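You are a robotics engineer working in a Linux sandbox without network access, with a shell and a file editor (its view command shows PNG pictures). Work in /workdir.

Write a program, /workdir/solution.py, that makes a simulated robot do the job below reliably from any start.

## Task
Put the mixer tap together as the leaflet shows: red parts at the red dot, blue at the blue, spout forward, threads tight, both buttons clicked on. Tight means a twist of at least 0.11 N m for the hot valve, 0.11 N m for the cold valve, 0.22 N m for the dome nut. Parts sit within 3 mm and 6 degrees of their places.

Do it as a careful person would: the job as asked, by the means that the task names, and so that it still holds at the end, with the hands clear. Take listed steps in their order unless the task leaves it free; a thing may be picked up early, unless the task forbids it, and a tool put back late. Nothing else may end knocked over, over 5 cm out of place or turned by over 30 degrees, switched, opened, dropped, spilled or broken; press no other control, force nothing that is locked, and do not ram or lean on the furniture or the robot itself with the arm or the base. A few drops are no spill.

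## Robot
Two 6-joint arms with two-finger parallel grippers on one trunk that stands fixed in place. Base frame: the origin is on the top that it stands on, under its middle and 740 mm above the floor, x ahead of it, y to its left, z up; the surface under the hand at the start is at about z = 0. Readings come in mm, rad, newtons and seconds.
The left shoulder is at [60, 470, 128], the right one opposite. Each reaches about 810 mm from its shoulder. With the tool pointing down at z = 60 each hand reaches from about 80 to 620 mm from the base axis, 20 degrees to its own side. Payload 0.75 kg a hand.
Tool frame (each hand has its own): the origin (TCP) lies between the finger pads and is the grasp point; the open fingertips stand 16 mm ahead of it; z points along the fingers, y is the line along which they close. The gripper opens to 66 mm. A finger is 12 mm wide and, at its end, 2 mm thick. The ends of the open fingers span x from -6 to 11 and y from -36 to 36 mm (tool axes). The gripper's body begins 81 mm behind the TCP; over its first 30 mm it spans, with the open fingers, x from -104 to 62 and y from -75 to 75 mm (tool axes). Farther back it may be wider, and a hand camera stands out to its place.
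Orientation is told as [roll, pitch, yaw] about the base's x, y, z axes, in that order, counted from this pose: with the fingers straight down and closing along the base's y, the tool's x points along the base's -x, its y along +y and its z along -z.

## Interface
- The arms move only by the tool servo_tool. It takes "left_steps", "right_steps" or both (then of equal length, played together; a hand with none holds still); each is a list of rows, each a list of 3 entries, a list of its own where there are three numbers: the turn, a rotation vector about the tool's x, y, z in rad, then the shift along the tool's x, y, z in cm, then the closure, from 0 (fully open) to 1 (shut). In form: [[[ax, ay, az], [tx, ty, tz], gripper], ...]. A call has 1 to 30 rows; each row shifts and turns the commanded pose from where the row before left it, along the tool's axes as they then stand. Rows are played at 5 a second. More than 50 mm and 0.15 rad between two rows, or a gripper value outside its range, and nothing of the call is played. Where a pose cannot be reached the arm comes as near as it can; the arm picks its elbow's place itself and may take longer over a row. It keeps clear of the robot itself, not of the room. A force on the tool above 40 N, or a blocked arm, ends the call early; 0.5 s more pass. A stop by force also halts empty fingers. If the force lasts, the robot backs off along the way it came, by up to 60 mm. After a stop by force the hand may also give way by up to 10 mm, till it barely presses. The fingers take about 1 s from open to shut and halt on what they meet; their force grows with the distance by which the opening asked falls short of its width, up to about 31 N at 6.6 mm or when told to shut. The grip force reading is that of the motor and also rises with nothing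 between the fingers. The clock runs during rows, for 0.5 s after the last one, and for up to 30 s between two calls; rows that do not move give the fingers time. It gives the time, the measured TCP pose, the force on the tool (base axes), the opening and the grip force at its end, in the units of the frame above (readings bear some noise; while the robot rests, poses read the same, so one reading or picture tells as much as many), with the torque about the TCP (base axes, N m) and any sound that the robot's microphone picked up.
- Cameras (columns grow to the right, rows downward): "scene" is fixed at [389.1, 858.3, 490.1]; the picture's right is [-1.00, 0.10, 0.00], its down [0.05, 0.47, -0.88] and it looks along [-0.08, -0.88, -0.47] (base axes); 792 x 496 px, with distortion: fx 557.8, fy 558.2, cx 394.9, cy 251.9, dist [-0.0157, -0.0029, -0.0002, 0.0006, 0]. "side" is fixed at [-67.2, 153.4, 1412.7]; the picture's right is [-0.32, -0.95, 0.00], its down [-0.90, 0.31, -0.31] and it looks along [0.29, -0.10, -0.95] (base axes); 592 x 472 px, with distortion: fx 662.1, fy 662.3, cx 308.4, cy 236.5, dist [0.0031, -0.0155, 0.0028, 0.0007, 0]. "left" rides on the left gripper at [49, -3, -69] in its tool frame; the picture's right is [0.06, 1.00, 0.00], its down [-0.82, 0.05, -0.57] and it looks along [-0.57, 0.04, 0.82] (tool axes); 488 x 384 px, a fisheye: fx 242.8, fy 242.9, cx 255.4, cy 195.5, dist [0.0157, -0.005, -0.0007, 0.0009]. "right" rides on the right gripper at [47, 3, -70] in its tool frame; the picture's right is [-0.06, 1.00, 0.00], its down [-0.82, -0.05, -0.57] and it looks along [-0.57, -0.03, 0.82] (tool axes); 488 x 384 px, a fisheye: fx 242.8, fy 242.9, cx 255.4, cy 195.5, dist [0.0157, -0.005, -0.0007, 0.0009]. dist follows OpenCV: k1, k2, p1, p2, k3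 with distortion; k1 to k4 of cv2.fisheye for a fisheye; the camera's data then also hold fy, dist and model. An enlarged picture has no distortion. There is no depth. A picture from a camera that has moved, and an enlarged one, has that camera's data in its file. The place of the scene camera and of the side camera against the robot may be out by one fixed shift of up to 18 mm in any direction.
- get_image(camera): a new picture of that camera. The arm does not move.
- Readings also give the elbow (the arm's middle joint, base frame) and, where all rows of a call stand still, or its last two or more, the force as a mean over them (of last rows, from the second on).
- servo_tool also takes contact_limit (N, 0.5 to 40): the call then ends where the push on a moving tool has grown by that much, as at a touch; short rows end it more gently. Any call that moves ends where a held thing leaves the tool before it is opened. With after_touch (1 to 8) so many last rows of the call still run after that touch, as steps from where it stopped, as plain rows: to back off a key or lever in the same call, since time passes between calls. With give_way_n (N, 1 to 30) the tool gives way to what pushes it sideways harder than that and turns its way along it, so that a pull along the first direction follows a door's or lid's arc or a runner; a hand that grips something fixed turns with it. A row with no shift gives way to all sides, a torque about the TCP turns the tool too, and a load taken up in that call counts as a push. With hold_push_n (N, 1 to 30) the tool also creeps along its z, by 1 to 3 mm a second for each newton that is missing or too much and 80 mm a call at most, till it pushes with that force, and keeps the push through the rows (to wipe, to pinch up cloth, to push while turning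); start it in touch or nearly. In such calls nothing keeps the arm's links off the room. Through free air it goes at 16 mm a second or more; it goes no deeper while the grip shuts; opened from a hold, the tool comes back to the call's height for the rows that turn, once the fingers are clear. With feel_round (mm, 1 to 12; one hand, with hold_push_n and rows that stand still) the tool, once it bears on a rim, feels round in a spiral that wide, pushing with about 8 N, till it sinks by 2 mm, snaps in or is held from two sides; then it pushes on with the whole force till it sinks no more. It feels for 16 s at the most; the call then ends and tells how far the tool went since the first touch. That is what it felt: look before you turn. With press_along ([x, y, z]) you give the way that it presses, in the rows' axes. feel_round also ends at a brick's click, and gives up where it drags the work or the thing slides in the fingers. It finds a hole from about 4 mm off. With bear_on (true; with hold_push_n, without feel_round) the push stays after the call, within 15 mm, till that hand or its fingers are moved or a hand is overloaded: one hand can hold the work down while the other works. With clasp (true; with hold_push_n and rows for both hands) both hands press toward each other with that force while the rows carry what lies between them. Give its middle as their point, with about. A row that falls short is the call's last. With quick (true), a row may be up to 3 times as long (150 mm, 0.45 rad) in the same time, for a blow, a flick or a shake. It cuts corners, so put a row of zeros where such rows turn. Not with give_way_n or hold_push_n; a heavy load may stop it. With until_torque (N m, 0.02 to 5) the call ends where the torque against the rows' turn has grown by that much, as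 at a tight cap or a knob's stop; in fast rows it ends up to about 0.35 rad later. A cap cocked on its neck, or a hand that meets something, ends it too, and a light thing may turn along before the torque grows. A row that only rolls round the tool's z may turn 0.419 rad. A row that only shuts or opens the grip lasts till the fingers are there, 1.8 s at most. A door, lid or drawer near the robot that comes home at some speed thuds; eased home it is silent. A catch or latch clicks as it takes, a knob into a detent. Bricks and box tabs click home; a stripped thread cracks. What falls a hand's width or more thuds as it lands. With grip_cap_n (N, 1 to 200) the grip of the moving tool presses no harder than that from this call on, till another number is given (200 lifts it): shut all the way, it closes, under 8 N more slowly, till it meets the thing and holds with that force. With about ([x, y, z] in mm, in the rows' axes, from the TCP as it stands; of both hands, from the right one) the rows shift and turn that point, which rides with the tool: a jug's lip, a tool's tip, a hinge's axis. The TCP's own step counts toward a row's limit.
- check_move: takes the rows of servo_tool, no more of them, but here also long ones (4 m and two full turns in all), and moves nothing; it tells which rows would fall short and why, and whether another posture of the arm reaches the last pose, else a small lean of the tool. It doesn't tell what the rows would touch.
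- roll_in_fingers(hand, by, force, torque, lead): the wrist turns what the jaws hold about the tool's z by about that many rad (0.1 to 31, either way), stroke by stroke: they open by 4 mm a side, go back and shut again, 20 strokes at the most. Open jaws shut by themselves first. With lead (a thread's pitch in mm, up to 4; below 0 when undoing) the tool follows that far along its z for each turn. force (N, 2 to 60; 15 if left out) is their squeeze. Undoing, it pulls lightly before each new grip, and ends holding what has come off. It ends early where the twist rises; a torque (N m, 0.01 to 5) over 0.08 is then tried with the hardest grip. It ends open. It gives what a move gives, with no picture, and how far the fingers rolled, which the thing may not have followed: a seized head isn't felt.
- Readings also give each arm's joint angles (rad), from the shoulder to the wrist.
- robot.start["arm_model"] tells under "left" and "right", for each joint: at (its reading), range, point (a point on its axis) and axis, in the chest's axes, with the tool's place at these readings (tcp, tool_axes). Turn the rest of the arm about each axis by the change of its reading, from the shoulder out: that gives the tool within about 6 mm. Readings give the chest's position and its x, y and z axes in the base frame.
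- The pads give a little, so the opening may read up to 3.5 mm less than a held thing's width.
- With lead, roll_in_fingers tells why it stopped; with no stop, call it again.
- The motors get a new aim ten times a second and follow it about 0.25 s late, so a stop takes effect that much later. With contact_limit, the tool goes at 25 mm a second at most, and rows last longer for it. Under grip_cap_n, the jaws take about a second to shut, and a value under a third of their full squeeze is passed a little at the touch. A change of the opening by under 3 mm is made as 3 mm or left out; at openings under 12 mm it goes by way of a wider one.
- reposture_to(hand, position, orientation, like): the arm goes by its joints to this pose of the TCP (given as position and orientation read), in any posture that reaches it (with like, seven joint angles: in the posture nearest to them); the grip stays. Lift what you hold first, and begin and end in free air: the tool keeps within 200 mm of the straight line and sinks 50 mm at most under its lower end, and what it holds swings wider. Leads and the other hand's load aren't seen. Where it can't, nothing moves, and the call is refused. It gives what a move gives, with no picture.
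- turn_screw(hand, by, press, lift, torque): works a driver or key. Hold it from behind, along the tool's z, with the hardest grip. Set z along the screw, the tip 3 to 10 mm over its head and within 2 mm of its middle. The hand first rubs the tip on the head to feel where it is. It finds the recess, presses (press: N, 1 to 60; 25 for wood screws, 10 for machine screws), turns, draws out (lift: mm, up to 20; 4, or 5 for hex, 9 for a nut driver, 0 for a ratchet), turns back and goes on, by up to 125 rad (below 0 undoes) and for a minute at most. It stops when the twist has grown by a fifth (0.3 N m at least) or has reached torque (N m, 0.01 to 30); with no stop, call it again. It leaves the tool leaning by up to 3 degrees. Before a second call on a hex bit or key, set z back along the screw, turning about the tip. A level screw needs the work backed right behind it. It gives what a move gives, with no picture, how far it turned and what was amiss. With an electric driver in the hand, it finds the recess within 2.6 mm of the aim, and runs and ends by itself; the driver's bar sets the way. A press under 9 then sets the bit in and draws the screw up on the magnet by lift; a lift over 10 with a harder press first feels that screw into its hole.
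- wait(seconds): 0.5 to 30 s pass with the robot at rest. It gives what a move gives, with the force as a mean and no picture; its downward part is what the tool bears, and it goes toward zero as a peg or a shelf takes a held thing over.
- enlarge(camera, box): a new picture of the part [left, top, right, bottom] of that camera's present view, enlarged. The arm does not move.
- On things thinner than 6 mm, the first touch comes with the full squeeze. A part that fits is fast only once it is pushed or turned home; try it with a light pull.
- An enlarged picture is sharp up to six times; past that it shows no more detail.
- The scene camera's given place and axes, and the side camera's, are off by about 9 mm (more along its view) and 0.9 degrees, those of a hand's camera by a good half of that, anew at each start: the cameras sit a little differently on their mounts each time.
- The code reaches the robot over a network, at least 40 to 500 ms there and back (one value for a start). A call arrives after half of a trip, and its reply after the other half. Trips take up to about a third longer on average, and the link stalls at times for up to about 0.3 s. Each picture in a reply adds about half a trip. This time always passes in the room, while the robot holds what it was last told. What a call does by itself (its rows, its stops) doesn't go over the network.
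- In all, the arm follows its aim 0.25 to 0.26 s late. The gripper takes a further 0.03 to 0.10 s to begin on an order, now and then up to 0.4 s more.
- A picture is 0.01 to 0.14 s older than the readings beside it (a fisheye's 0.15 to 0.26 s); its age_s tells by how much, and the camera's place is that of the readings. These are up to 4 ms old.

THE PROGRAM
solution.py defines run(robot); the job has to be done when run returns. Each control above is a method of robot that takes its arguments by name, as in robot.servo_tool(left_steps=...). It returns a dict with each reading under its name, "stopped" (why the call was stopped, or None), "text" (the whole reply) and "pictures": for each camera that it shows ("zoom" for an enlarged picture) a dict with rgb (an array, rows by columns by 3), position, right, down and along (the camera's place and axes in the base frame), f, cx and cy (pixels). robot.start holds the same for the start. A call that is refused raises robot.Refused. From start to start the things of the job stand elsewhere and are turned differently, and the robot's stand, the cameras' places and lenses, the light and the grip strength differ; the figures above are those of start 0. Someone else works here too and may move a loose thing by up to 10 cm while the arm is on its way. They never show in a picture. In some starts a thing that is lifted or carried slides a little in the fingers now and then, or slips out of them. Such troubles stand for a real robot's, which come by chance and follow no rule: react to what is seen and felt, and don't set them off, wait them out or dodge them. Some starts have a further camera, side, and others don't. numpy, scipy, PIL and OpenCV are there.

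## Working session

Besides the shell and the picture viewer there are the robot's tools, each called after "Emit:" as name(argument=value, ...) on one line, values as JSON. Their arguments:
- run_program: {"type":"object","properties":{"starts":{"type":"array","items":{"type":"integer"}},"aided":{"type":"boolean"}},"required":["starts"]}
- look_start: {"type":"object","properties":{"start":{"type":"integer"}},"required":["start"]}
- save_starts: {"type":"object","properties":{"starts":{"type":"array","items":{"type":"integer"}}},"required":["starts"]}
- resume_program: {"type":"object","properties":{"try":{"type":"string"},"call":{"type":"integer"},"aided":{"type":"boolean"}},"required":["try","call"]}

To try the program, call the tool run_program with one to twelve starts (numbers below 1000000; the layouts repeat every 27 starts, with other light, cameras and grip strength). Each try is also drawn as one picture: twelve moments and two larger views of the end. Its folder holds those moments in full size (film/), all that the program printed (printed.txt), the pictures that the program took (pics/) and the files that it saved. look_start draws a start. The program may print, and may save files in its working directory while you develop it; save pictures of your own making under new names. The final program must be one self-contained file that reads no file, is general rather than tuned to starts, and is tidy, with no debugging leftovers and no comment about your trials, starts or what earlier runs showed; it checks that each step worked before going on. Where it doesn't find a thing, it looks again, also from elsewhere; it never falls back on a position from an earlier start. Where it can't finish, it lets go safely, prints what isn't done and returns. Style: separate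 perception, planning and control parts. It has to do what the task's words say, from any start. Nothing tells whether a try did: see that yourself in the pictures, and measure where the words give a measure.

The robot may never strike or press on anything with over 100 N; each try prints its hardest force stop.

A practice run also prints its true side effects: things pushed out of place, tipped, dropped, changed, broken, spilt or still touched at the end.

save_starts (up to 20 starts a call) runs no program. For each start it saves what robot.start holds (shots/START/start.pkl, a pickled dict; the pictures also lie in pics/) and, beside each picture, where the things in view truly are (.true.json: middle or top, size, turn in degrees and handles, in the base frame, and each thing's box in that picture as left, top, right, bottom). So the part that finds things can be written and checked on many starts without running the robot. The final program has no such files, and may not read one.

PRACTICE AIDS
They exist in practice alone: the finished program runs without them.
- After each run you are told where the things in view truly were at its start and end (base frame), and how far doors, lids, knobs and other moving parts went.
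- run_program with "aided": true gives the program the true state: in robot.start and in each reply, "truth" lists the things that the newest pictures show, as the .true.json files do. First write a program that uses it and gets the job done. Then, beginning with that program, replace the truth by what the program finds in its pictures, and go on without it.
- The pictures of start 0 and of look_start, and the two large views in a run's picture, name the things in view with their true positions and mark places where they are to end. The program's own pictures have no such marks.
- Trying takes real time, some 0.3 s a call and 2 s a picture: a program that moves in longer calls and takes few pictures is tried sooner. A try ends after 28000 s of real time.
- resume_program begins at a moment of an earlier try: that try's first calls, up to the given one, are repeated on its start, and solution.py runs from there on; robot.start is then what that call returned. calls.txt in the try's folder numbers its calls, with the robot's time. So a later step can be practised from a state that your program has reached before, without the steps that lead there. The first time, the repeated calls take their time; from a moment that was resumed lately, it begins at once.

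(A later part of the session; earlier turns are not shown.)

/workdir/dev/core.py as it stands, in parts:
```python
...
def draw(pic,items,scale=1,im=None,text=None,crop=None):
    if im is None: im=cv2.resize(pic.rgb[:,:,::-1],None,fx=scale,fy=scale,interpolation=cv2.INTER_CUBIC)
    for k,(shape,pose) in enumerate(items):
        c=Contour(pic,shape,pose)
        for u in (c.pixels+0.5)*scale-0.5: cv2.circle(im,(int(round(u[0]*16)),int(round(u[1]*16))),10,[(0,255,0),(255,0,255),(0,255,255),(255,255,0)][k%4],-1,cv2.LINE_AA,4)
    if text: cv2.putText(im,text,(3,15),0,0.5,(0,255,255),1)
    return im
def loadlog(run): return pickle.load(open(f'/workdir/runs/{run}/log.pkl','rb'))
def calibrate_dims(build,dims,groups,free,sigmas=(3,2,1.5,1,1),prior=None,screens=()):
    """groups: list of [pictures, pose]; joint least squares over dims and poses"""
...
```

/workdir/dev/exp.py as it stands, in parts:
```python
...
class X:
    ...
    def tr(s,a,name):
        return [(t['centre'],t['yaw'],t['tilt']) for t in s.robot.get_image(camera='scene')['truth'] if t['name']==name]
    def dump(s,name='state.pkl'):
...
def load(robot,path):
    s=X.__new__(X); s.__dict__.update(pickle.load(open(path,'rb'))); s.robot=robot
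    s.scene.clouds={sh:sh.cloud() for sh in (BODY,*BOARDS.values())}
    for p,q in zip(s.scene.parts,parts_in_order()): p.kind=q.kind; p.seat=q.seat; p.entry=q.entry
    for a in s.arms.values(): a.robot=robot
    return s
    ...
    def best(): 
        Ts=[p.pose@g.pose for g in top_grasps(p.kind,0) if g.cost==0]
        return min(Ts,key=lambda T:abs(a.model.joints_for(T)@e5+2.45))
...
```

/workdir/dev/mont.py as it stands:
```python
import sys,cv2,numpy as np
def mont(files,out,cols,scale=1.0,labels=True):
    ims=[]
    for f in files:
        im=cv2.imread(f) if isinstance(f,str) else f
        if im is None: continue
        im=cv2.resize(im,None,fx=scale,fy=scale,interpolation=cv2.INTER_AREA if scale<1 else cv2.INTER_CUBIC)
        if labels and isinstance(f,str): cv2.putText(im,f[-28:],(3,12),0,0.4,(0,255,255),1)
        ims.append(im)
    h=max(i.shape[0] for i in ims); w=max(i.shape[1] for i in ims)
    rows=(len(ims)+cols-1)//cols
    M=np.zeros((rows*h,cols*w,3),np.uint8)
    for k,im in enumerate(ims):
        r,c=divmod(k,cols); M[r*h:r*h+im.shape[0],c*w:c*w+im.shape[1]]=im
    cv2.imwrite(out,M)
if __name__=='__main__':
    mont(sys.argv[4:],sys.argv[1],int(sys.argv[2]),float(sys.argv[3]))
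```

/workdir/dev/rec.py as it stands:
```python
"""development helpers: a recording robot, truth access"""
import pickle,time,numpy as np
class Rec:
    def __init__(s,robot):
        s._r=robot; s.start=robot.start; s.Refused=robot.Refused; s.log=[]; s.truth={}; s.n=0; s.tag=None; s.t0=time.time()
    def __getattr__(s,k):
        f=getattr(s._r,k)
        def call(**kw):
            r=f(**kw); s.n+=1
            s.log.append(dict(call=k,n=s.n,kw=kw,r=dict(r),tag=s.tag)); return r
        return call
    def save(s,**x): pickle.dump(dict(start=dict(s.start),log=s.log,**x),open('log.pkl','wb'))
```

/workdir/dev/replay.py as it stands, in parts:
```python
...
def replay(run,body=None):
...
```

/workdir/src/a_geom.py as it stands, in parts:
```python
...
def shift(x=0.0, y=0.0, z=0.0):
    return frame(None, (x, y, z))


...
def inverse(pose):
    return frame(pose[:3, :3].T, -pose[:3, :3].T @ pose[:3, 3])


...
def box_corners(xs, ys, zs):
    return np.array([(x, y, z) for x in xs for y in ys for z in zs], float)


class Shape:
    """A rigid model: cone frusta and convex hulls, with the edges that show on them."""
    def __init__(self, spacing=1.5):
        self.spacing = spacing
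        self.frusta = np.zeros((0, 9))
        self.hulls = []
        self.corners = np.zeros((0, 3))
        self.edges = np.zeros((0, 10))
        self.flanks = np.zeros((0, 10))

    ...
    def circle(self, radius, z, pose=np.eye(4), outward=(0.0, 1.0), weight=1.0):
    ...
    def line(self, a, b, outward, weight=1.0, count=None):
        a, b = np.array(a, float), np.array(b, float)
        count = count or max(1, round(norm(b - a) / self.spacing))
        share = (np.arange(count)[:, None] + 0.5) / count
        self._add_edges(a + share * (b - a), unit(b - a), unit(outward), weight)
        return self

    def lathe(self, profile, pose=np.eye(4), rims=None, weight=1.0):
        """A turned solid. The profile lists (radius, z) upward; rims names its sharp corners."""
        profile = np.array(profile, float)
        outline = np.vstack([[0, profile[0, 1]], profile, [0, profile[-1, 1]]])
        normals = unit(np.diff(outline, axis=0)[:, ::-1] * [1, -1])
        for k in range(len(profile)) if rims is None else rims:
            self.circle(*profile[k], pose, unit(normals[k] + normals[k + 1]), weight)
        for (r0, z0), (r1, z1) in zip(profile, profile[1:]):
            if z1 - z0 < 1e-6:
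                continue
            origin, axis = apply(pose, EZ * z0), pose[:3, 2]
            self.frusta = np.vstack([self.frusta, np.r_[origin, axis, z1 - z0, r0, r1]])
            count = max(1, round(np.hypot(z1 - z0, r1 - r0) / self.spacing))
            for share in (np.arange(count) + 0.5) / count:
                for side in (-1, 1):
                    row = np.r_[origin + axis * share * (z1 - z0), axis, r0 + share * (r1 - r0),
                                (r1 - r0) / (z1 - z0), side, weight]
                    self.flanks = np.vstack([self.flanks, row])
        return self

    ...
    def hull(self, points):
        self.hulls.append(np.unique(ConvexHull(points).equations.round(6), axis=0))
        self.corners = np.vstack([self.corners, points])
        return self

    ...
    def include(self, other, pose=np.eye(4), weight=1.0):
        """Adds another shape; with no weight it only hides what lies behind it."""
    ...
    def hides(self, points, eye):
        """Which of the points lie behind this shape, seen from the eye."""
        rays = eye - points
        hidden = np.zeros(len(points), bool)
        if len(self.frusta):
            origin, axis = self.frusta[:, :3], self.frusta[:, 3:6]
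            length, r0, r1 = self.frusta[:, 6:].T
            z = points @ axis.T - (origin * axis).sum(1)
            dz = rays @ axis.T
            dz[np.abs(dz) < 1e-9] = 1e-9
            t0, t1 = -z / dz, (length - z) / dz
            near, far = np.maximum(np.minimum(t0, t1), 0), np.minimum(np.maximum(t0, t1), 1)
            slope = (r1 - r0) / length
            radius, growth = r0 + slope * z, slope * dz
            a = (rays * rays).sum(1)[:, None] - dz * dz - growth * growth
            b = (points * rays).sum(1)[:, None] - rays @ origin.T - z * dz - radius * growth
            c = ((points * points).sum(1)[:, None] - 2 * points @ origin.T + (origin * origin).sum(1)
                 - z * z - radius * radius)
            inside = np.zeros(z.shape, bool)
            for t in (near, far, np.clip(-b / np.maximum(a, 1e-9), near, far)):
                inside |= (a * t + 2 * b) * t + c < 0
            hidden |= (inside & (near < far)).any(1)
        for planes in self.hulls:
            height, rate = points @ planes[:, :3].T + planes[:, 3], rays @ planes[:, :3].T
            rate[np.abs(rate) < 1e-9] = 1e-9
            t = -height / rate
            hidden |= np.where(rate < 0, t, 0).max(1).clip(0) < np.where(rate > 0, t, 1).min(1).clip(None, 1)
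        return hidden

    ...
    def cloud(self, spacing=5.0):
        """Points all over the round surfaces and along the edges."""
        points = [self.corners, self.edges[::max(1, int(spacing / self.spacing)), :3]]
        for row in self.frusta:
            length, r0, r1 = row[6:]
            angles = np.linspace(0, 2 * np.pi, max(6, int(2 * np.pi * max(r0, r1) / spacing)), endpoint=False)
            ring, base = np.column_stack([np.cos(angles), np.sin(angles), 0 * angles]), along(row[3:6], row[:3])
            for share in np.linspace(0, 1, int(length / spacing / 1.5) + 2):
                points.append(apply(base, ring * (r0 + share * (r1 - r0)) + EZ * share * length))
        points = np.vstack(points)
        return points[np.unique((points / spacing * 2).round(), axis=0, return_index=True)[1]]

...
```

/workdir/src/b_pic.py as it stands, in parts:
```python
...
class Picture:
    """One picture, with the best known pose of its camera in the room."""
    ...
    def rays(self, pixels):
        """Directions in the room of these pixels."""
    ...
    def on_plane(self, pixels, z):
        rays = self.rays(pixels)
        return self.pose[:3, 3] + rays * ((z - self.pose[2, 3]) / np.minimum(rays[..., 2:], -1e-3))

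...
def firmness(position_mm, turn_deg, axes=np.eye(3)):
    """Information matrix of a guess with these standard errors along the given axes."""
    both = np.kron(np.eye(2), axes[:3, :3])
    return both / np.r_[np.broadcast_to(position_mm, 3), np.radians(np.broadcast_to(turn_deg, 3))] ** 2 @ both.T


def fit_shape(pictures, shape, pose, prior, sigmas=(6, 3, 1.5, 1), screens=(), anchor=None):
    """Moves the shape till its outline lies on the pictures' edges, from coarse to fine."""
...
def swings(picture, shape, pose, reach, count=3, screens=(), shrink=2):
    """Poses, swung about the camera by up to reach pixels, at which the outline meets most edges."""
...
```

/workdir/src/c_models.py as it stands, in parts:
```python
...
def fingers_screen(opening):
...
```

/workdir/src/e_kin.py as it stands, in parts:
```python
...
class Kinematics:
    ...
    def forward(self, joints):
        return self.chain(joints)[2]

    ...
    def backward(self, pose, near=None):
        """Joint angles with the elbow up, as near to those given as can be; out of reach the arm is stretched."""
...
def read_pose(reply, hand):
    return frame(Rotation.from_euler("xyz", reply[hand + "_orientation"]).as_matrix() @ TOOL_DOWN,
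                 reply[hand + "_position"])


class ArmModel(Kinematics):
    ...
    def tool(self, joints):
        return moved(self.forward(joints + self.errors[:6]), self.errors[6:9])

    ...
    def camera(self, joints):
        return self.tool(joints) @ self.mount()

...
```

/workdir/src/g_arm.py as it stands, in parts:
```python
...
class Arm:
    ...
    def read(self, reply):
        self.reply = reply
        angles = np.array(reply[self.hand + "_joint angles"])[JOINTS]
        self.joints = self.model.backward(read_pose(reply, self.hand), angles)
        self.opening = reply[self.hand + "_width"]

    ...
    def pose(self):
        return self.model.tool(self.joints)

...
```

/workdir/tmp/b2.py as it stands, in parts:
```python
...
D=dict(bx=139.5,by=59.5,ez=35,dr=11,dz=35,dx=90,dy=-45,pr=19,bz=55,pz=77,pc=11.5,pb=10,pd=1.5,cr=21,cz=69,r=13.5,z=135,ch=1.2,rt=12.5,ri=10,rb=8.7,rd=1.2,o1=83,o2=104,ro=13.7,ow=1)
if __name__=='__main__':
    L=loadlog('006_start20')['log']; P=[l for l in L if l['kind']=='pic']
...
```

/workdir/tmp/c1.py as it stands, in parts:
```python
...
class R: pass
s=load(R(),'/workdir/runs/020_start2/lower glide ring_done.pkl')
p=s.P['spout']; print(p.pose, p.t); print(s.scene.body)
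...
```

Emit:
resume_program(try="015_start2", call=27, aided=true)

```text
start 2: the program crashed; ended at 201 s after 110 calls; force stops 0; side effects: none; picture: runs/023_start2/film.png
truly, at the start (base frame, mm): tap body middle [274.0, 25.0, 68.0], turned -137.0 degrees; valve shroud middle [331.0, 452.0, 22.0], turned 38.0 degrees; cross handle middle [226.0, 278.0, 18.0], turned 28.0 degrees; glide ring middle [443.0, 384.0, 19.0], turned -90.0 degrees; valve shroud middle [344.0, -243.0, 22.0], turned -175.0 degrees; cross handle middle [193.0, -171.0, 18.0], turned -19.0 degrees; glide ring middle [427.0, -290.0, 19.0], turned -85.0 degrees; check valve middle [378.0, 262.0, 32.0], turned -59.0 degrees; swivel spout middle [290.0, -346.0, 51.0], turned -85.0 degrees; hot valve middle [330.0, 301.0, 19.0], turned 103.0 degrees; hot button middle [256.0, 434.0, 15.0], turned 32.0 degrees; cold valve middle [285.0, -234.0, 19.0], turned 145.0 degrees; cold button middle [168.0, -337.0, 15.0], turned -46.0 degrees; dome nut middle [434.0, 446.0, 25.0], turned 72.0 degrees; drying board middle [319.0, -263.0, 21.0], turned -85.0 degrees; drying board middle [338.0, 348.0, 10.0], turned -90.0 degrees
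truly, at the end (base frame, mm): tap body middle [274.0, 25.0, 68.0], turned -137.0 degrees; valve shroud middle [330.0, 452.0, 22.0], turned 38.0 degrees; cross handle middle [226.0, 278.0, 18.0], turned 28.0 degrees; glide ring middle [274.0, 25.0, 78.0], turned -105.0 degrees; valve shroud middle [344.0, -244.0, 22.0], turned -175.0 degrees; cross handle middle [193.0, -171.0, 18.0], turned -19.0 degrees; glide ring middle [274.0, 25.0, 131.0], turned -32.0 degrees; check valve middle [378.0, 262.0, 32.0], turned -60.0 degrees; swivel spout middle [227.0, 80.0, 121.0], turned -139.0 degrees; hot valve middle [329.0, 301.0, 19.0], turned 103.0 degrees; hot button middle [256.0, 434.0, 15.0], turned 32.0 degrees; cold valve middle [285.0, -235.0, 19.0], turned 143.0 degrees; cold button middle [167.0, -337.0, 15.0], turned -46.0 degrees; dome nut middle [435.0, 421.0, 25.0], turned 77.0 degrees; drying board middle [338.0, 348.0, 10.0], turned -90.0 degrees; drying board middle [319.0, -264.0, 21.0], turned -85.0 degrees
.4  0.2  1.2  0.3 -0.1  0. ]
at grasp [ 0.3  0.9  2.   0.3 -0.2  0. ]
closed 38.8 33.9 [ 0.1  1.1  2.1  0.2 -0.1  0. ]
held 0.56 [-0.6 -0.3 -0.1  0.1 -0.6  0.1] 38.8
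tap 0.56 [ 0.3  1.  -0.9  0.1 -0.1 -0.6] sd [0.26 0.26 0.41]
foot [ 1.8 -1.5 24.2] tilt 0.4 F [1.2, 0.6, 4.2] T [-0.16, 0.17, 0.0] w 38.8 
tap 0.59 [-0.4 -0.8 -0.5 -0.5  0.2  0.1] sd [0.26 0.27 0.33]
trimmed foot [ 0.4  0.2 20.9] tilt 0.7 F [0.8, 0.9, 1.4] T [0.21, -0.04, 0.02] w 38.8 
dumped upper glide ring_hover.pkl at call 114
lower 10.600000000000001 foot [ 0.8 -0.9 13.4] tilt 0.5 F [-1.9, -2.1, 9.3] T [-0.24, -0.05, 0.0] w 38.8 
lower 8.8 foot [ 0.4 -0.5 12. ] tilt 0.7 F [0.5, 0.4, 12.6] T [-0.16, 0.12, 0.01] w 38.8 
lower 0 foot [ 0.5 -0.5 11.8] tilt 1.5 F [-2.7, -3.9, 16.2] T [-0.14, -0.03, 0.0] w 38.8 
held 0.4 [-0.3 -0.3  0.7  0.2  2.7 -0.1] 38.8
foot [ 0.3 -1.  11.3] tilt 1.2 F [-2.7, -3.9, 16.2] T [-0.14, -0.03, 0.0] w 38.8 
tap 0.58 [-0.1  0.6  0.5  0.3 -0.   0.2] sd [0.19 0.2  0.24]
TRUE [([274.0, 25.0, 78.0], -105.0, 1), ([274.0, 25.0, 131.0], -32.0, 18)] [([274.0, 25.0, 68.0], -137.0, 0)]
dumped upper glide ring_done.pkl at call 125
wall 181.4451973438263
===== dome nut
see dome nut 0.8 [-2.1  1.3 -2.9  0.1  0.2 -0.1]
see dome nut 0.86 [-0.3 -0.6  0.3 -0.1  0.2 -0.2]
at grasp [-0.3 -0.2  1.9 -0.  -0.2 -0.1]
closed 38.0 32.8 [ 0.   0.1  3.  -0.  -0.1 -0.2]
STOP stopped in row 8 (left hand): the held thing left the tool; the commanded pose is now the measured one
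held 0.11 [ 1.5 -0.1 -1.7 -1.1  2.5  0.2] 0.0
Traceback (most recent call last):
  File "solution.py", line 9, in run
    install(s,p,F,(12,5) if p.kind is VALVE else None); last=s.arm(p); print('wall',time.time()-robot.t0)
    ~~~~~~~^^^^^^^^^^^^^^^^^^^^^^^^^^^^^^^^^^^^^^^^^^^
  File "/workdir/dev/exp.py", line 150, in install
    g=min(best,key=lambda b:b[0])[1]; s.pick(a,p,g); s.hover(a,p,0 if p.kind is VALVE else None,g.width); s.dump(p.name+'_hover.pkl')
                                                     ~~~~~~~^^^^^^^^^^^^^^^^^^^^^^^^^^^^^^^^^^^^^^^^^^^^
  File "/workdir/dev/exp.py", line 86, in hover
    s.travel(a,goal(p.entry+22),(p,s.held),(p,)); f=s.inhand(a,p); assert f.score>0.4; s.seetap(a,p)
                                                                          ^^^^^^^^^^^
AssertionError
```

```bash
cd /workdir; head -40 runs/023_start2/printed.txt | cut -c1-160
```

```text
===== lower glide ring
see lower glide ring 0.83 [-2.   0.7 -3.   0.4  0.7  0.2]
see lower glide ring 0.92 [-0.1 -0.9 -0.1 -0.5 -1.2 -0.1]
at grasp [-1.   2.8 -0.5  0.3  0.2  0.2]
closed 38.8 33.0 [-1.1  1.8 -0.3  0.4  0.2  0.2]
held 0.73 [-0.8 -1.6 -0.   0.4 -0.4  0.4] 38.8
tap 0.73 [-0.2 -1.2  1.   0.   0.1  0. ] sd [0.13 0.13 0.19]
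foot [-1.7  0.9 66. ] tilt 0.5 F [-0.1, -1.8, 3.0] T [0.16, -0.01, 0.0] w 38.8 
tap 0.71 [ 0.5  0.3 -0.9  0.1  0.2  0. ] sd [0.13 0.13 0.19]
trimmed foot [ 0.8  0.3 63.1] tilt 0.3 F [1.9, -3.3, 1.8] T [0.17, 0.02, 0.0] w 38.8 
dumped lower glide ring_hover.pkl at call 46
lower 53.6 foot [ 0.5  0.4 55.1] tilt 0.3 F [-0.1, -2.1, 3.1] T [0.09, 0.06, 0.02] w 38.8 
lower 30.3 foot [ 0.5  0.7 31.3] tilt 0.4 F [0.1, -2.3, 3.0] T [0.16, 0.09, 0.01] w 38.0 
lower 0 foot [0.7 1.4 1.9] tilt 0.0 F [-1.1, -0.3, 5.6] T [0.04, 0.05, -0.04] w 38.0 
held 0.51 [-0.   0.3 -0.3 -0.1  0.7 -0.1] 38.0
foot [0.6 1.1 2.2] tilt 0.7 F [-1.1, -0.3, 5.6] T [0.04, 0.05, -0.04] w 38.0 
tap 0.69 [-0.2 -1.1  2.7 -0.2 -0.3 -0. ] sd [0.12 0.12 0.18]
TRUE [([274.0, 26.0, 78.0], -105.0, 0), ([427.0, -290.0, 19.0], -85.0, 0)] [([274.0, 25.0, 68.0], -137.0, 0)]
dumped lower glide ring_done.pkl at call 57
wall 48.4749436378479
===== spout
see spout 0.76 [ 138.9   11.    -1.3   -1.3    0.  -179.6]
see spout 0.8 [-1.5  2.4 -1.2  0.1 -0.1  0.5]
at grasp [-0.5 -2.2 -0.1 -0.1  0.5 -0.1]
closed 39.6 32.4 [-0.1 -2.7  0.4 -0.3  0.3  0.2]
held 0.77 [ 0.2 -0.4  1.4  1.5 -2.1  1.3] 39.6
tap 0.7 [-1.4  2.  -0.9  0.   0.4  0.2] sd [0.21 0.18 0.31]
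foot [-1.3 -1.7 61. ] tilt 0.3 F [-2.6, -6.1, -2.9] T [-0.36, -0.1, -0.04] w 39.6 
tap 0.69 [-0.6  0.3 -0.6 -0.1  0.  -0. ] sd [0.32 0.28 0.39]
trimmed foot [-0.2  0.5 60.3] tilt 0.6 F [-3.2, -6.2, -5.1] T [0.02, -0.26, 0.0] w 39.6 
dumped spout_hover.pkl at call 79
lower 48.6 foot [-0.2 -0.9 49.5] tilt 0.2 F [1.1, 1.4, 0.9] T [-0.31, -0.02, -0.06] w 39.6 
lower 27.8 foot [ 0.3 -0.5 30.9] tilt 0.3 F [0.3, 0.4, 0.0] T [-0.34, -0.03, -0.03] w 39.6 
lower 0 foot [-0.1 -1.5  2.7] tilt 0.1 F [-0.1, 0.5, 0.9] T [-0.38, -0.03, -0.04] w 39.6 
push 5 foot [-0.3 -0.3 -0. ] tilt 0.4 F [-2.3, -5.6, 1.4] T [0.19, -0.25, 0.04] w 39.6  
push 5 foot [-0.3 -0.2 -0. ] tilt 0.4 F [-1.3, -2.6, 3.9] T [-0.05, -0.2, 0.04] w 39.6  
push 10 foot [-0.3 -0.3 -0.1] tilt 0.5 F [-2.7, -7.4, 10.8] T [0.1, -0.15, 0.03] w 39.6  
push 10 foot [-0.2 -0.4 -0.1] tilt 0.5 F [-1.4, -2.6, 10.6] T [-0.03, -0.15, 0.04] w 39.6  
push 20 foot [-0.3 -0.1 -0.3] tilt 0.6 F [0.9, 1.8, 21.4] T [-0.16, -0.03, 0.05] w 39.6  
push 20 foot [-0.6  0.1 -0.6] tilt 0.7 F [-0.7, -2.9, 18.4] T [0.16, -0.15, 0.05] w 39.6  
```

View /workdir/runs/023_start2/upper_glide_ring.png

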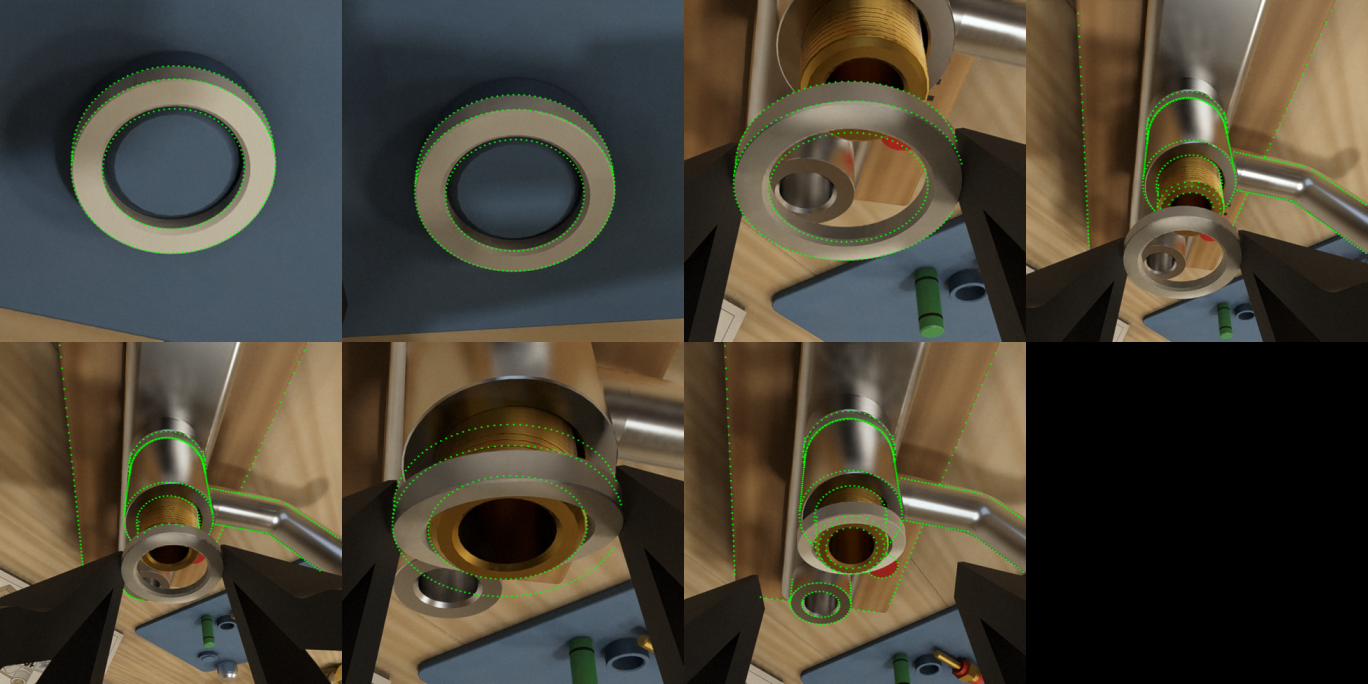

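```bash
cd /workdir; sed -n 41,47p runs/023_start2/printed.txt | cut -c1-160; python - <<'E'
import sys; sys.path.insert(0,'/workdir/dev')
from core import *
d=loadlog('023_start2')
for e in d['log'][-9:]:
    r=e['r']
    if 'left_position' in r: print(e['n'],len(e['kw'].get('left_steps',[])),r['time_s'],r['left_position'],r['left_width'],r['left_force'],[l for l in r['text'].split('\n') if not l.startswith(('left','right','chest','time'))])
    else: print(e['n'],e['call'],[(t['name'],t['centre'],t['tilt']) for t in r.get('truth',[]) if t['name']=='dome nut'])
z=[e for e in d['log'] if e['call']=='enlarge']
print([(e['n']+27,e['r']['pictures']['zoom']['rgb'].shape) for e in z])
pick=[e for e in z if e['n'] in (40,107,108,109)]
print([e['n'] for e in z])
ims=[z[k]['r']['pictures']['zoom']['rgb'][:,:,::-1] for k in (2,16)]
cv2.imwrite('/workdir/tmp/a.png',np.hstack([cv2.resize(i,(700,700),interpolation=cv2.INTER_CUBIC) for i in ims]))
E
```

```text
held 0.63 [-0.2  0.1 -0.2 -0.3 -0.2  0. ] 39.6
foot [-0.6 -0.  -0.3] tilt 0.4 F [-0.7, -2.9, 18.4] T [0.16, -0.15, 0.05] w 39.6 
tap 0.59 [ 0.8 -0.2  0.1  0.1 -0.1  0.1] sd [0.21 0.18 0.22]
TRUE [([227.0, 80.0, 121.0], -139.0, 3)] [([274.0, 25.0, 68.0], -137.0, 0)]
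dumped spout_done.pkl at call 96
wall 128.03424549102783
===== upper glide ring
129 9 191.8 [435.6, 444.5, 79.5] 56.0 [-6.2, -1.2, -0.6] []
130 enlarge [('dome nut', [434.0, 445.0, 25.0], 0)]
131 3 193.1 [440.0, 444.8, 53.8] 56.0 [1.0, -0.2, 2.9] []
132 1 193.9 [436.8, 445.1, 52.9] 56.0 [-2.2, -0.5, 1.3] []
133 3 195.3 [437.3, 445.7, 34.8] 56.0 [1.5, -1.1, 2.2] []
134 1 196.5 [437.0, 445.4, 33.7] 38.0 [-0.5, 0.4, 0.8] []
135 4 197.8 [434.8, 444.9, 64.8] 38.0 [1.0, 0.2, -4.3] []
136 28 200.5 [443.5, 380.1, 146.4] 0.0 [-2.7, 1.3, -0.7] ['heard: thud', 'stopped in row 8 (left hand): the held thing left the tool; the commanded pose is now the measured one']
137 enlarge [('dome nut', [435.0, 421.0, 25.0], 0)]
[(56, (488, 488, 3)), (58, (488, 488, 3)), (65, (488, 488, 3)), (67, (488, 488, 3)), (70, (488, 488, 3)), (77, (488, 488, 3)), (82, (488, 488, 3)), (88, (488, 488, 3)), (90, (488, 488, 3)), (100, (488, 488, 3)), (102, (488, 488, 3)), (105, (488, 488, 3)), (116, (488, 488, 3)), (121, (488, 488, 3)), (125, (488, 488, 3)), (127, (488, 488, 3)), (134, (488, 488, 3)), (136, (488, 488, 3)), (139, (488, 488, 3)), (145, (488, 488, 3)), (150, (488, 488, 3)), (155, (488, 488, 3)), (157, (488, 488, 3)), (164, (488, 488, 3))]
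[29, 31, 38, 40, 43, 50, 55, 61, 63, 73, 75, 78, 89, 94, 98, 100, 107, 109, 112, 118, 123, 128, 130, 137]
```

View /workdir/tmp/a.png

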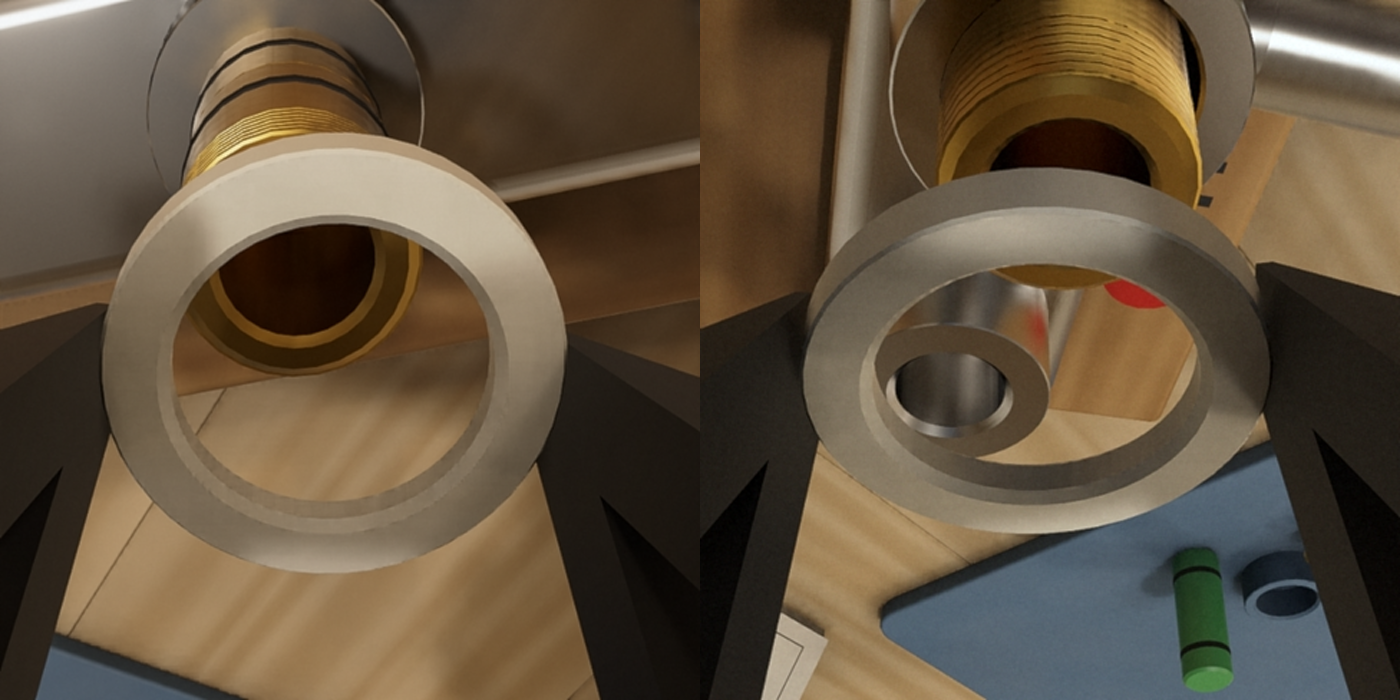

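```bash
cd /workdir; python - <<'E'
s=open('src/a_geom.py').read()
s=s.replace("self.frusta = np.zeros((0, 9))","self.frusta = np.zeros((0, 10))")
s=s.replace('''    def lathe(self, profile, pose=np.eye(4), rims=None, weight=1.0):
        """A turned solid. The profile lists (radius, z) upward; rims names its sharp corners."""''','''    def lathe(self, profile, pose=np.eye(4), rims=None, weight=1.0, bore=0.0):
        """A turned solid or tube. The profile lists (radius, z) upward; rims names its sharp corners."""''')
s=s.replace("np.r_[origin, axis, z1 - z0, r0, r1]])","np.r_[origin, axis, z1 - z0, r0, r1, bore]])")
s=s.replace('''            length, r0, r1 = self.frusta[:, 6:].T
            z = points @ axis.T - (origin * axis).sum(1)
            dz = rays @ axis.T''','''            length, r0, r1, bore = self.frusta[:, 6:].T
            z = points @ axis.T - (origin * axis).sum(1)
            dz = rays @ axis.T''')
old=s[s.index("            slope = (r1 - r0) / length\n            radius, growth"):s.index("        for planes in self.hulls:\n            height, rate")]
new='''            a = (rays * rays).sum(1)[:, None] - dz * dz
            b = (points * rays).sum(1)[:, None] - rays @ origin.T - z * dz
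            c = (points * points).sum(1)[:, None] - 2 * points @ origin.T + (origin * origin).sum(1) - z * z
            blocked = (near < far) & (np.maximum((a * near + 2 * b) * near, (a * far + 2 * b) * far) + c >= bore ** 2)
            slope = (r1 - r0) / length
            radius, growth = r0 + slope * z, slope * dz
            a, b, c = a - growth * growth, b - radius * growth, c - radius * radius
            inside = np.zeros(z.shape, bool)
            for t in (near, far, np.clip(-b / np.maximum(a, 1e-9), near, far)):
                inside |= (a * t + 2 * b) * t + c < 0
            hidden |= (inside & blocked).any(1)
'''
s=s.replace(old,new)
s=s.replace('''            length, r0, r1 = self.frusta[:, 6:].T
            z = points @ axis.T - (origin * axis).sum(1)
            square''','''            length, r0, r1 = self.frusta[:, 6:9].T
            z = points @ axis.T - (origin * axis).sum(1)
            square''')
s=s.replace("length, r0, r1 = row[6:]","length, r0, r1 = row[6:9]")
open('src/a_geom.py','w').write(s)
E
cat > tmp/c2.py <<'E'
import sys; sys.path.insert(0,'/workdir/dev')
from core import *
ims=[]
for run,ks in(('021_start2',None),):
    d=loadlog(run); z=[e for e in d['log'] if e['call']=='enlarge']
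    print([e['n'] for e in z])
    ims=[cv2.putText(np.ascontiguousarray(cv2.resize(e['r']['pictures']['zoom']['rgb'][:,:,::-1],(200,200))),str(k),(3,15),0,0.5,(0,255,255),1) for k,e in enumerate(z)]
mont(ims,'/workdir/tmp/a.png',9,1)
E
python tmp/c2.py
```

```text
[185, 187, 197, 199, 202, 219, 224, 229, 231, 240, 242, 245, 254, 259, 265, 267, 275, 277, 280, 291, 295, 323, 328, 330, 339, 341, 344, 353, 358, 362, 364, 373, 375, 378, 395, 400, 404, 406, 412, 414, 417, 431, 436]
```

View /workdir/tmp/a.png

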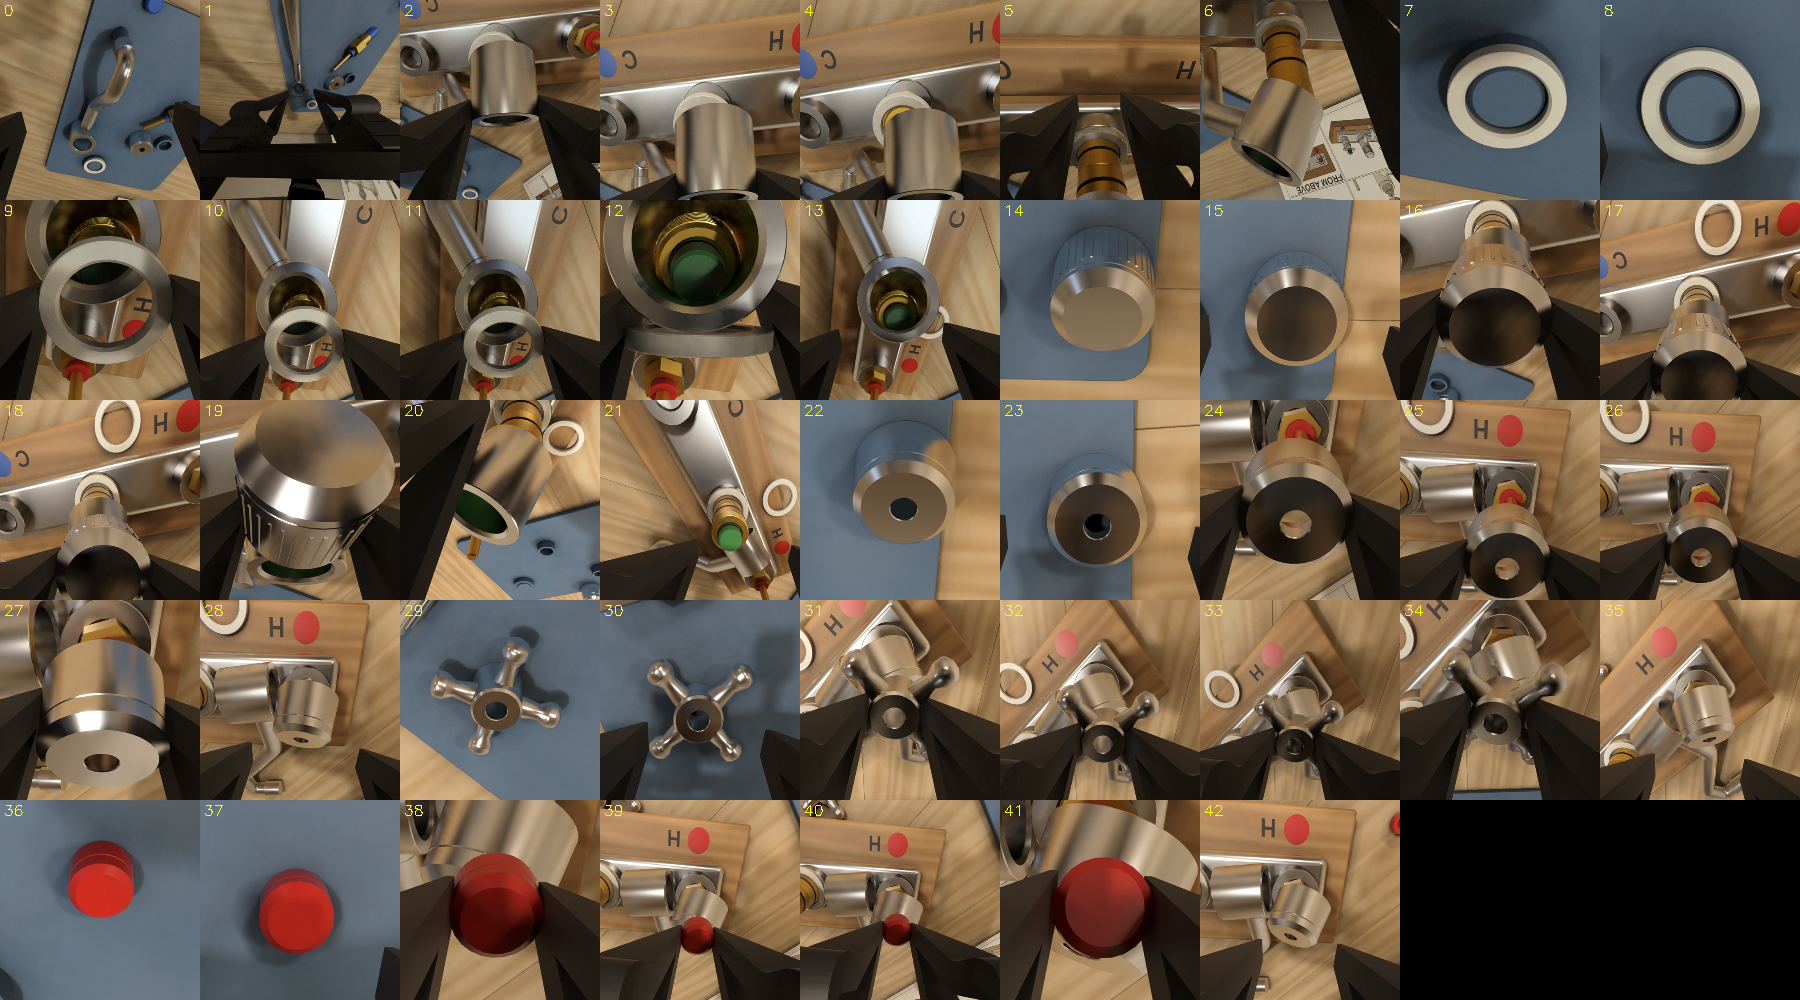

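```bash
cd /workdir; cat > tmp/c3.py <<'E'
import sys; sys.path.insert(0,'/workdir/dev')
from core import *
def zooms(run):
    d=loadlog(run); out=[]; last=None
    for e in d['log']:
        if 'left_position' in e['r']: last=e['r']
        elif e['call']=='enlarge':
            h=e['kw']['camera']; p=Picture(e['r']['pictures']['zoom']); p.tool=read_pose(last,h) if last else None
            out.append(p)
    return out
def ring(d):
    s=Shape(1.0).lathe([(d['r'],0),(d['r'],d['h']-d['oc']),(d['r']-d['oc'],d['h'])],bore=d['b']-0.3,rims=[0,1,2])
    s.circle(d['rt'],d['h'],outward=(-0.3,1)).circle(d['b'],d['z1'],outward=(-2,0.5)).circle(d['b'],d['z0'],outward=(-2,-0.5))
    return s
D=dict(r=20,h=4.8,oc=0.4,b=14.0,rt=14.9,z1=3.8,z0=0.9)
G=[]
for run,ks in(('023_start2',(0,1,2,14,15,16)),('021_start2',(7,8,9))):
    Z=zooms(run)
    for k in ks:
        p=Z[k]; best=None
        held=k in(2,16,9)
        ray=p.rays(np.array([244,244.]))
        c=p.tool[:3,3]+p.tool[:3,2]*12 if held else p.on_plane(np.array([244,244.]),18)
        for dz in(-10,0,10):
          for Q in swings(p,ring(D),shift(*(c-EZ*2+ray*dz)),120,2):
            f=fit_shape([p],ring(D),Q,firmness(15,5),(12,8,4,2,1.5))
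            if best is None or f.score>best.score: best=f
        print(run,k,round(best.score,2),best.pose[:3,3]); G.append([[p],best.pose])
D=calibrate_dims(ring,D,G,['h','oc','b','rt','z1','z0'],(4,3,2,1.5,1,1))
mont([draw(g[0][0],[(ring(D),g[1])],1.4) for g in (G[0],G[2],G[5],G[8])],'/workdir/tmp/a.png',2,1)
E
python tmp/c3.py
```

```text
023_start2 0 0.77 [437.44 381.07   9.96]
023_start2 1 0.77 [439.89 383.14  13.28]
023_start2 2 0.72 [276.74  36.4  158.18]
023_start2 14 0.79 [ 421.97 -290.5     2.2 ]
023_start2 15 0.82 [ 428.66 -294.46    3.81]
023_start2 16 0.77 [281.46  16.88 150.34]
021_start2 7 0.79 [ 422.49 -289.83    1.21]
021_start2 8 0.78 [ 424.08 -290.35    6.43]
021_start2 9 0.76 [274.51  20.65 162.96]
score [0.87 0.88 0.76 0.83 0.86 0.71 0.83 0.89 0.76]
{'h': '4.46±0.04', 'oc': '0.01±0.01', 'b': '14.03±0.01', 'rt': '15.05±0.02', 'z1': '3.72±0.06', 'z0': '0.72±0.06'}
```

View /workdir/tmp/a.png

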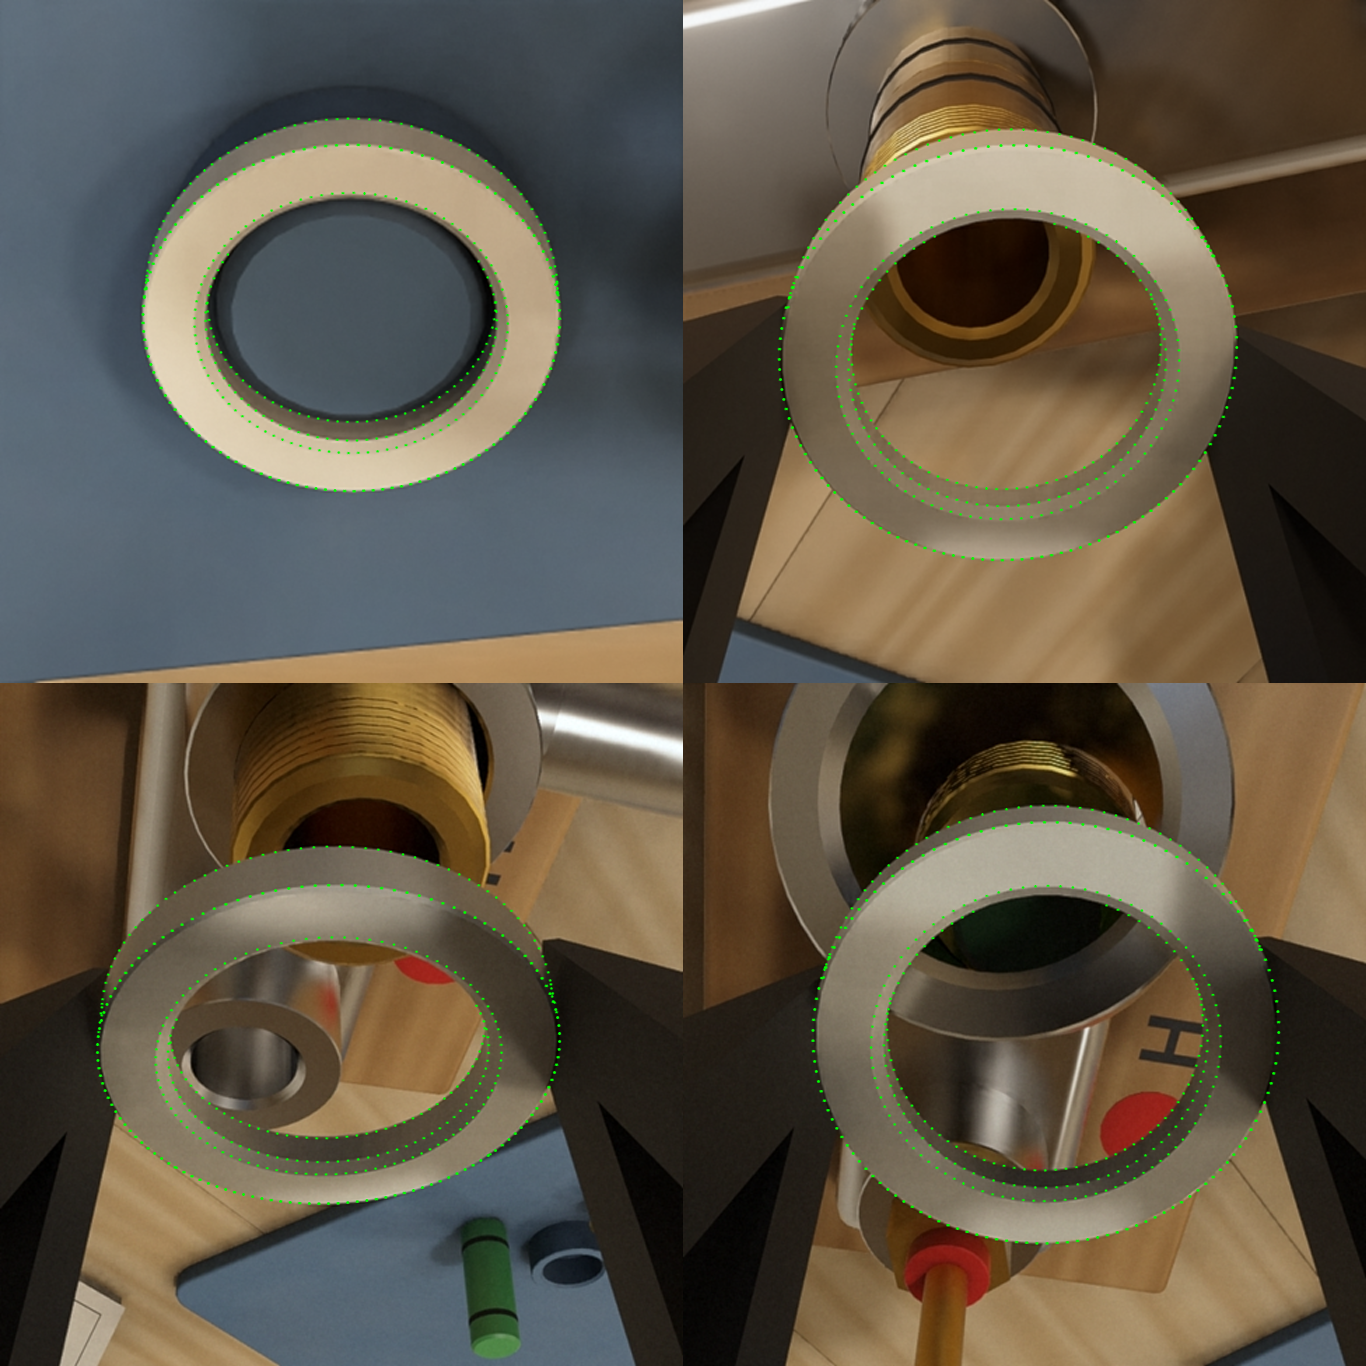

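```bash
cd /workdir; cat > tmp/c4.py <<'E'
import sys; sys.path.insert(0,'/workdir/dev')
from exp import *
class R: pass
def posed(run,state,ns):
    s=load(R(),f'/workdir/runs/{run}/{state}.pkl'); d=loadlog(run); out={}
    for e in d['log']:
        if 'left_position' in e['r']: last=e['r']
        elif e['call'] in('enlarge','get_image') and e['kw']['camera']!='scene':
            h=e['kw']['camera']; m=s.arms[h].model; q=m.backward(read_pose(last,h),np.array(last[h+'_joint angles'])[JOINTS])
            p=Picture(next(iter(e['r']['pictures'].values()))); p.pose=m.camera(q)@inverse(m.forward(q)@m.told_mount)@p.told
            p.screen=Shape().include(fingers_screen(last[h+'_width']),m.tool(q),0); p.tool=m.tool(q); out[e['n']]=p
    return s,out
def body(d):
    shape = Shape(2.0)
    shape.hull(box_corners((-139.5, 139.5), (-59.5, 59.5), (0, 35.3)))
    shape.hull(box_corners((-114, 114), (-24, 24), (30, 59)))
    for side in (-1, 1):
        shape.line((-130, side * d['by'], d['bz']), (130, side * d['by'], d['bz']), (0, side, 1), 0.7, 60)
        shape.line((side * d['bx'], -52, d['bz']), (side * d['bx'], 52, d['bz']), (side, 0, 1), 0.7, 24)
        shape.circle(d['dr'], d['dz'], shift(side * 90, d['dy']), weight=1.5)
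        port = shift(side * 90)
        shape.lathe([(d['pr'], 61), (d['pr'], 81.4)], port, [1],bore=d['p2']-.3).circle(d['p1'], 81.4, port).circle(d['p2'],d['pz2'],port,(-2,.5))
    shape.lathe([(d['cr'], 61), (d['cr'], d['cz'])], rims=[1])
    shape.lathe([(d['r'], d['cz']), (d['r'], d['z1']), (d['r1'], d['z'])], rims=[1, 2],bore=d['b2']-.3).circle(d['b1'], d['z']).circle(d['b2'],d['z2'],outward=(-2,.5))
    for z in ('o1','o2'):
        for k in(-1,1): shape.circle(13.5, d[z]+k*d['ow'], outward=(1, 0),weight=0.6)
    return shape
if __name__=='__main__':
    D=dict(by=59.8,bx=139.8,bz=35.6,dr=11,dz=37.5,dy=-43,pr=19,p1=11.85,p2=10.2,pz2=80,cr=20.9,cz=74.4,r=13.3,z1=134,r1=12,z=135,b1=9.4,b2=8.4,z2=134,o1=85.5,o2=108.4,ow=1)
    G=[]
    for run,st,ns in(('023_start2','lower glide ring_done',(40,43,55)),('020_start2','hot valve_hover',None)):
        s,P=posed(run,st,ns)
        if ns is None: print([(n,p.fisheye is None) for n,p in P.items()]); continue
        for n in ns:
            pics=[P[n-1],P[n]]
            if n<50:
                for p in pics: p.screen.include(Shape().lathe([(20.5,-.3),(20.5,5)],bore=13.5),p.tool@s.held,0)
            f=fit_shape(pics,body(D),s.scene.body,firmness(4,1),(5,3,2,1)); print(n,f.score); G.append([pics,f.pose])
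    d,M,cal,out=__import__('replay').replay('014_start20')
    print([(p.n,p.tag) for p in out][12:])
    pickle.dump(G,open('/workdir/tmp/G.pkl','wb'))
    mont([draw(g[0][1],[(body(D),g[1])],1.3) for g in G],'/workdir/tmp/a.png',3,1)
E
python tmp/c4.py 2>&1 | cut -c1-900
```

```text
40 0.7354407767588902
43 0.7054520860838721
55 0.6861013711521153
[(29, True), (31, True), (41, True), (42, False), (43, True), (45, False), (46, True), (54, True), (59, True), (62, True), (72, True), (84, True), (95, True), (113, False), (114, True), (118, True), (120, True), (127, True), (128, False), (129, True), (131, False), (132, True), (146, True), (150, False), (151, True), (155, True), (157, True), (164, True), (165, False), (166, True), (168, False), (169, True), (174, True), (178, False), (179, True), (185, True)]
[0.29 0.5  0.26 1.34 0.29 0.45 0.55 0.56 0.24 0.43 0.33 0.55 0.28 0.41 0.24 0.84 0.18 0.92 0.45 0.53 0.29 0.6  0.19 0.61] [array([316.85,   1.84,   3.12])] [311.0, 5.0, 68.0]
[ -6.69  -1.34  -2.85  33.41 -13.1   50.94] [ 2.96  0.38  1.04 -3.12 -0.48 -1.11] [ 0.45  0.17 -0.36]
[  9.33   5.     0.91 -44.06 -32.5   27.73] [-2.96 -0.38  1.08  0.67 -3.32 -4.56] [-0.01 -0.32  0.76]
[(34, None), (36, None), (38, None), (41, None), (43, None), (46, None), (49, None), (51, None), (53, None), (55, None), (57, None), (59, None), (62, None), (64, None), (67, None), (70, None), (72, None), (74, None), (77, None), (79, None), (81, None), (84, None), (86, None), (88, None), (92, None), (94, None), (96, None), (99, None), (101, None), (104, None), (107, None), (109, None), (111, None), (114, None), (115, None), (116, None), (118, None), (119, None), (120, None), (122, None), (123, None), (124, None), (126, None), (128, None), (130, None), (133, None), (135, None), (138, None), (141, None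), (143, None), (145, None)]
```

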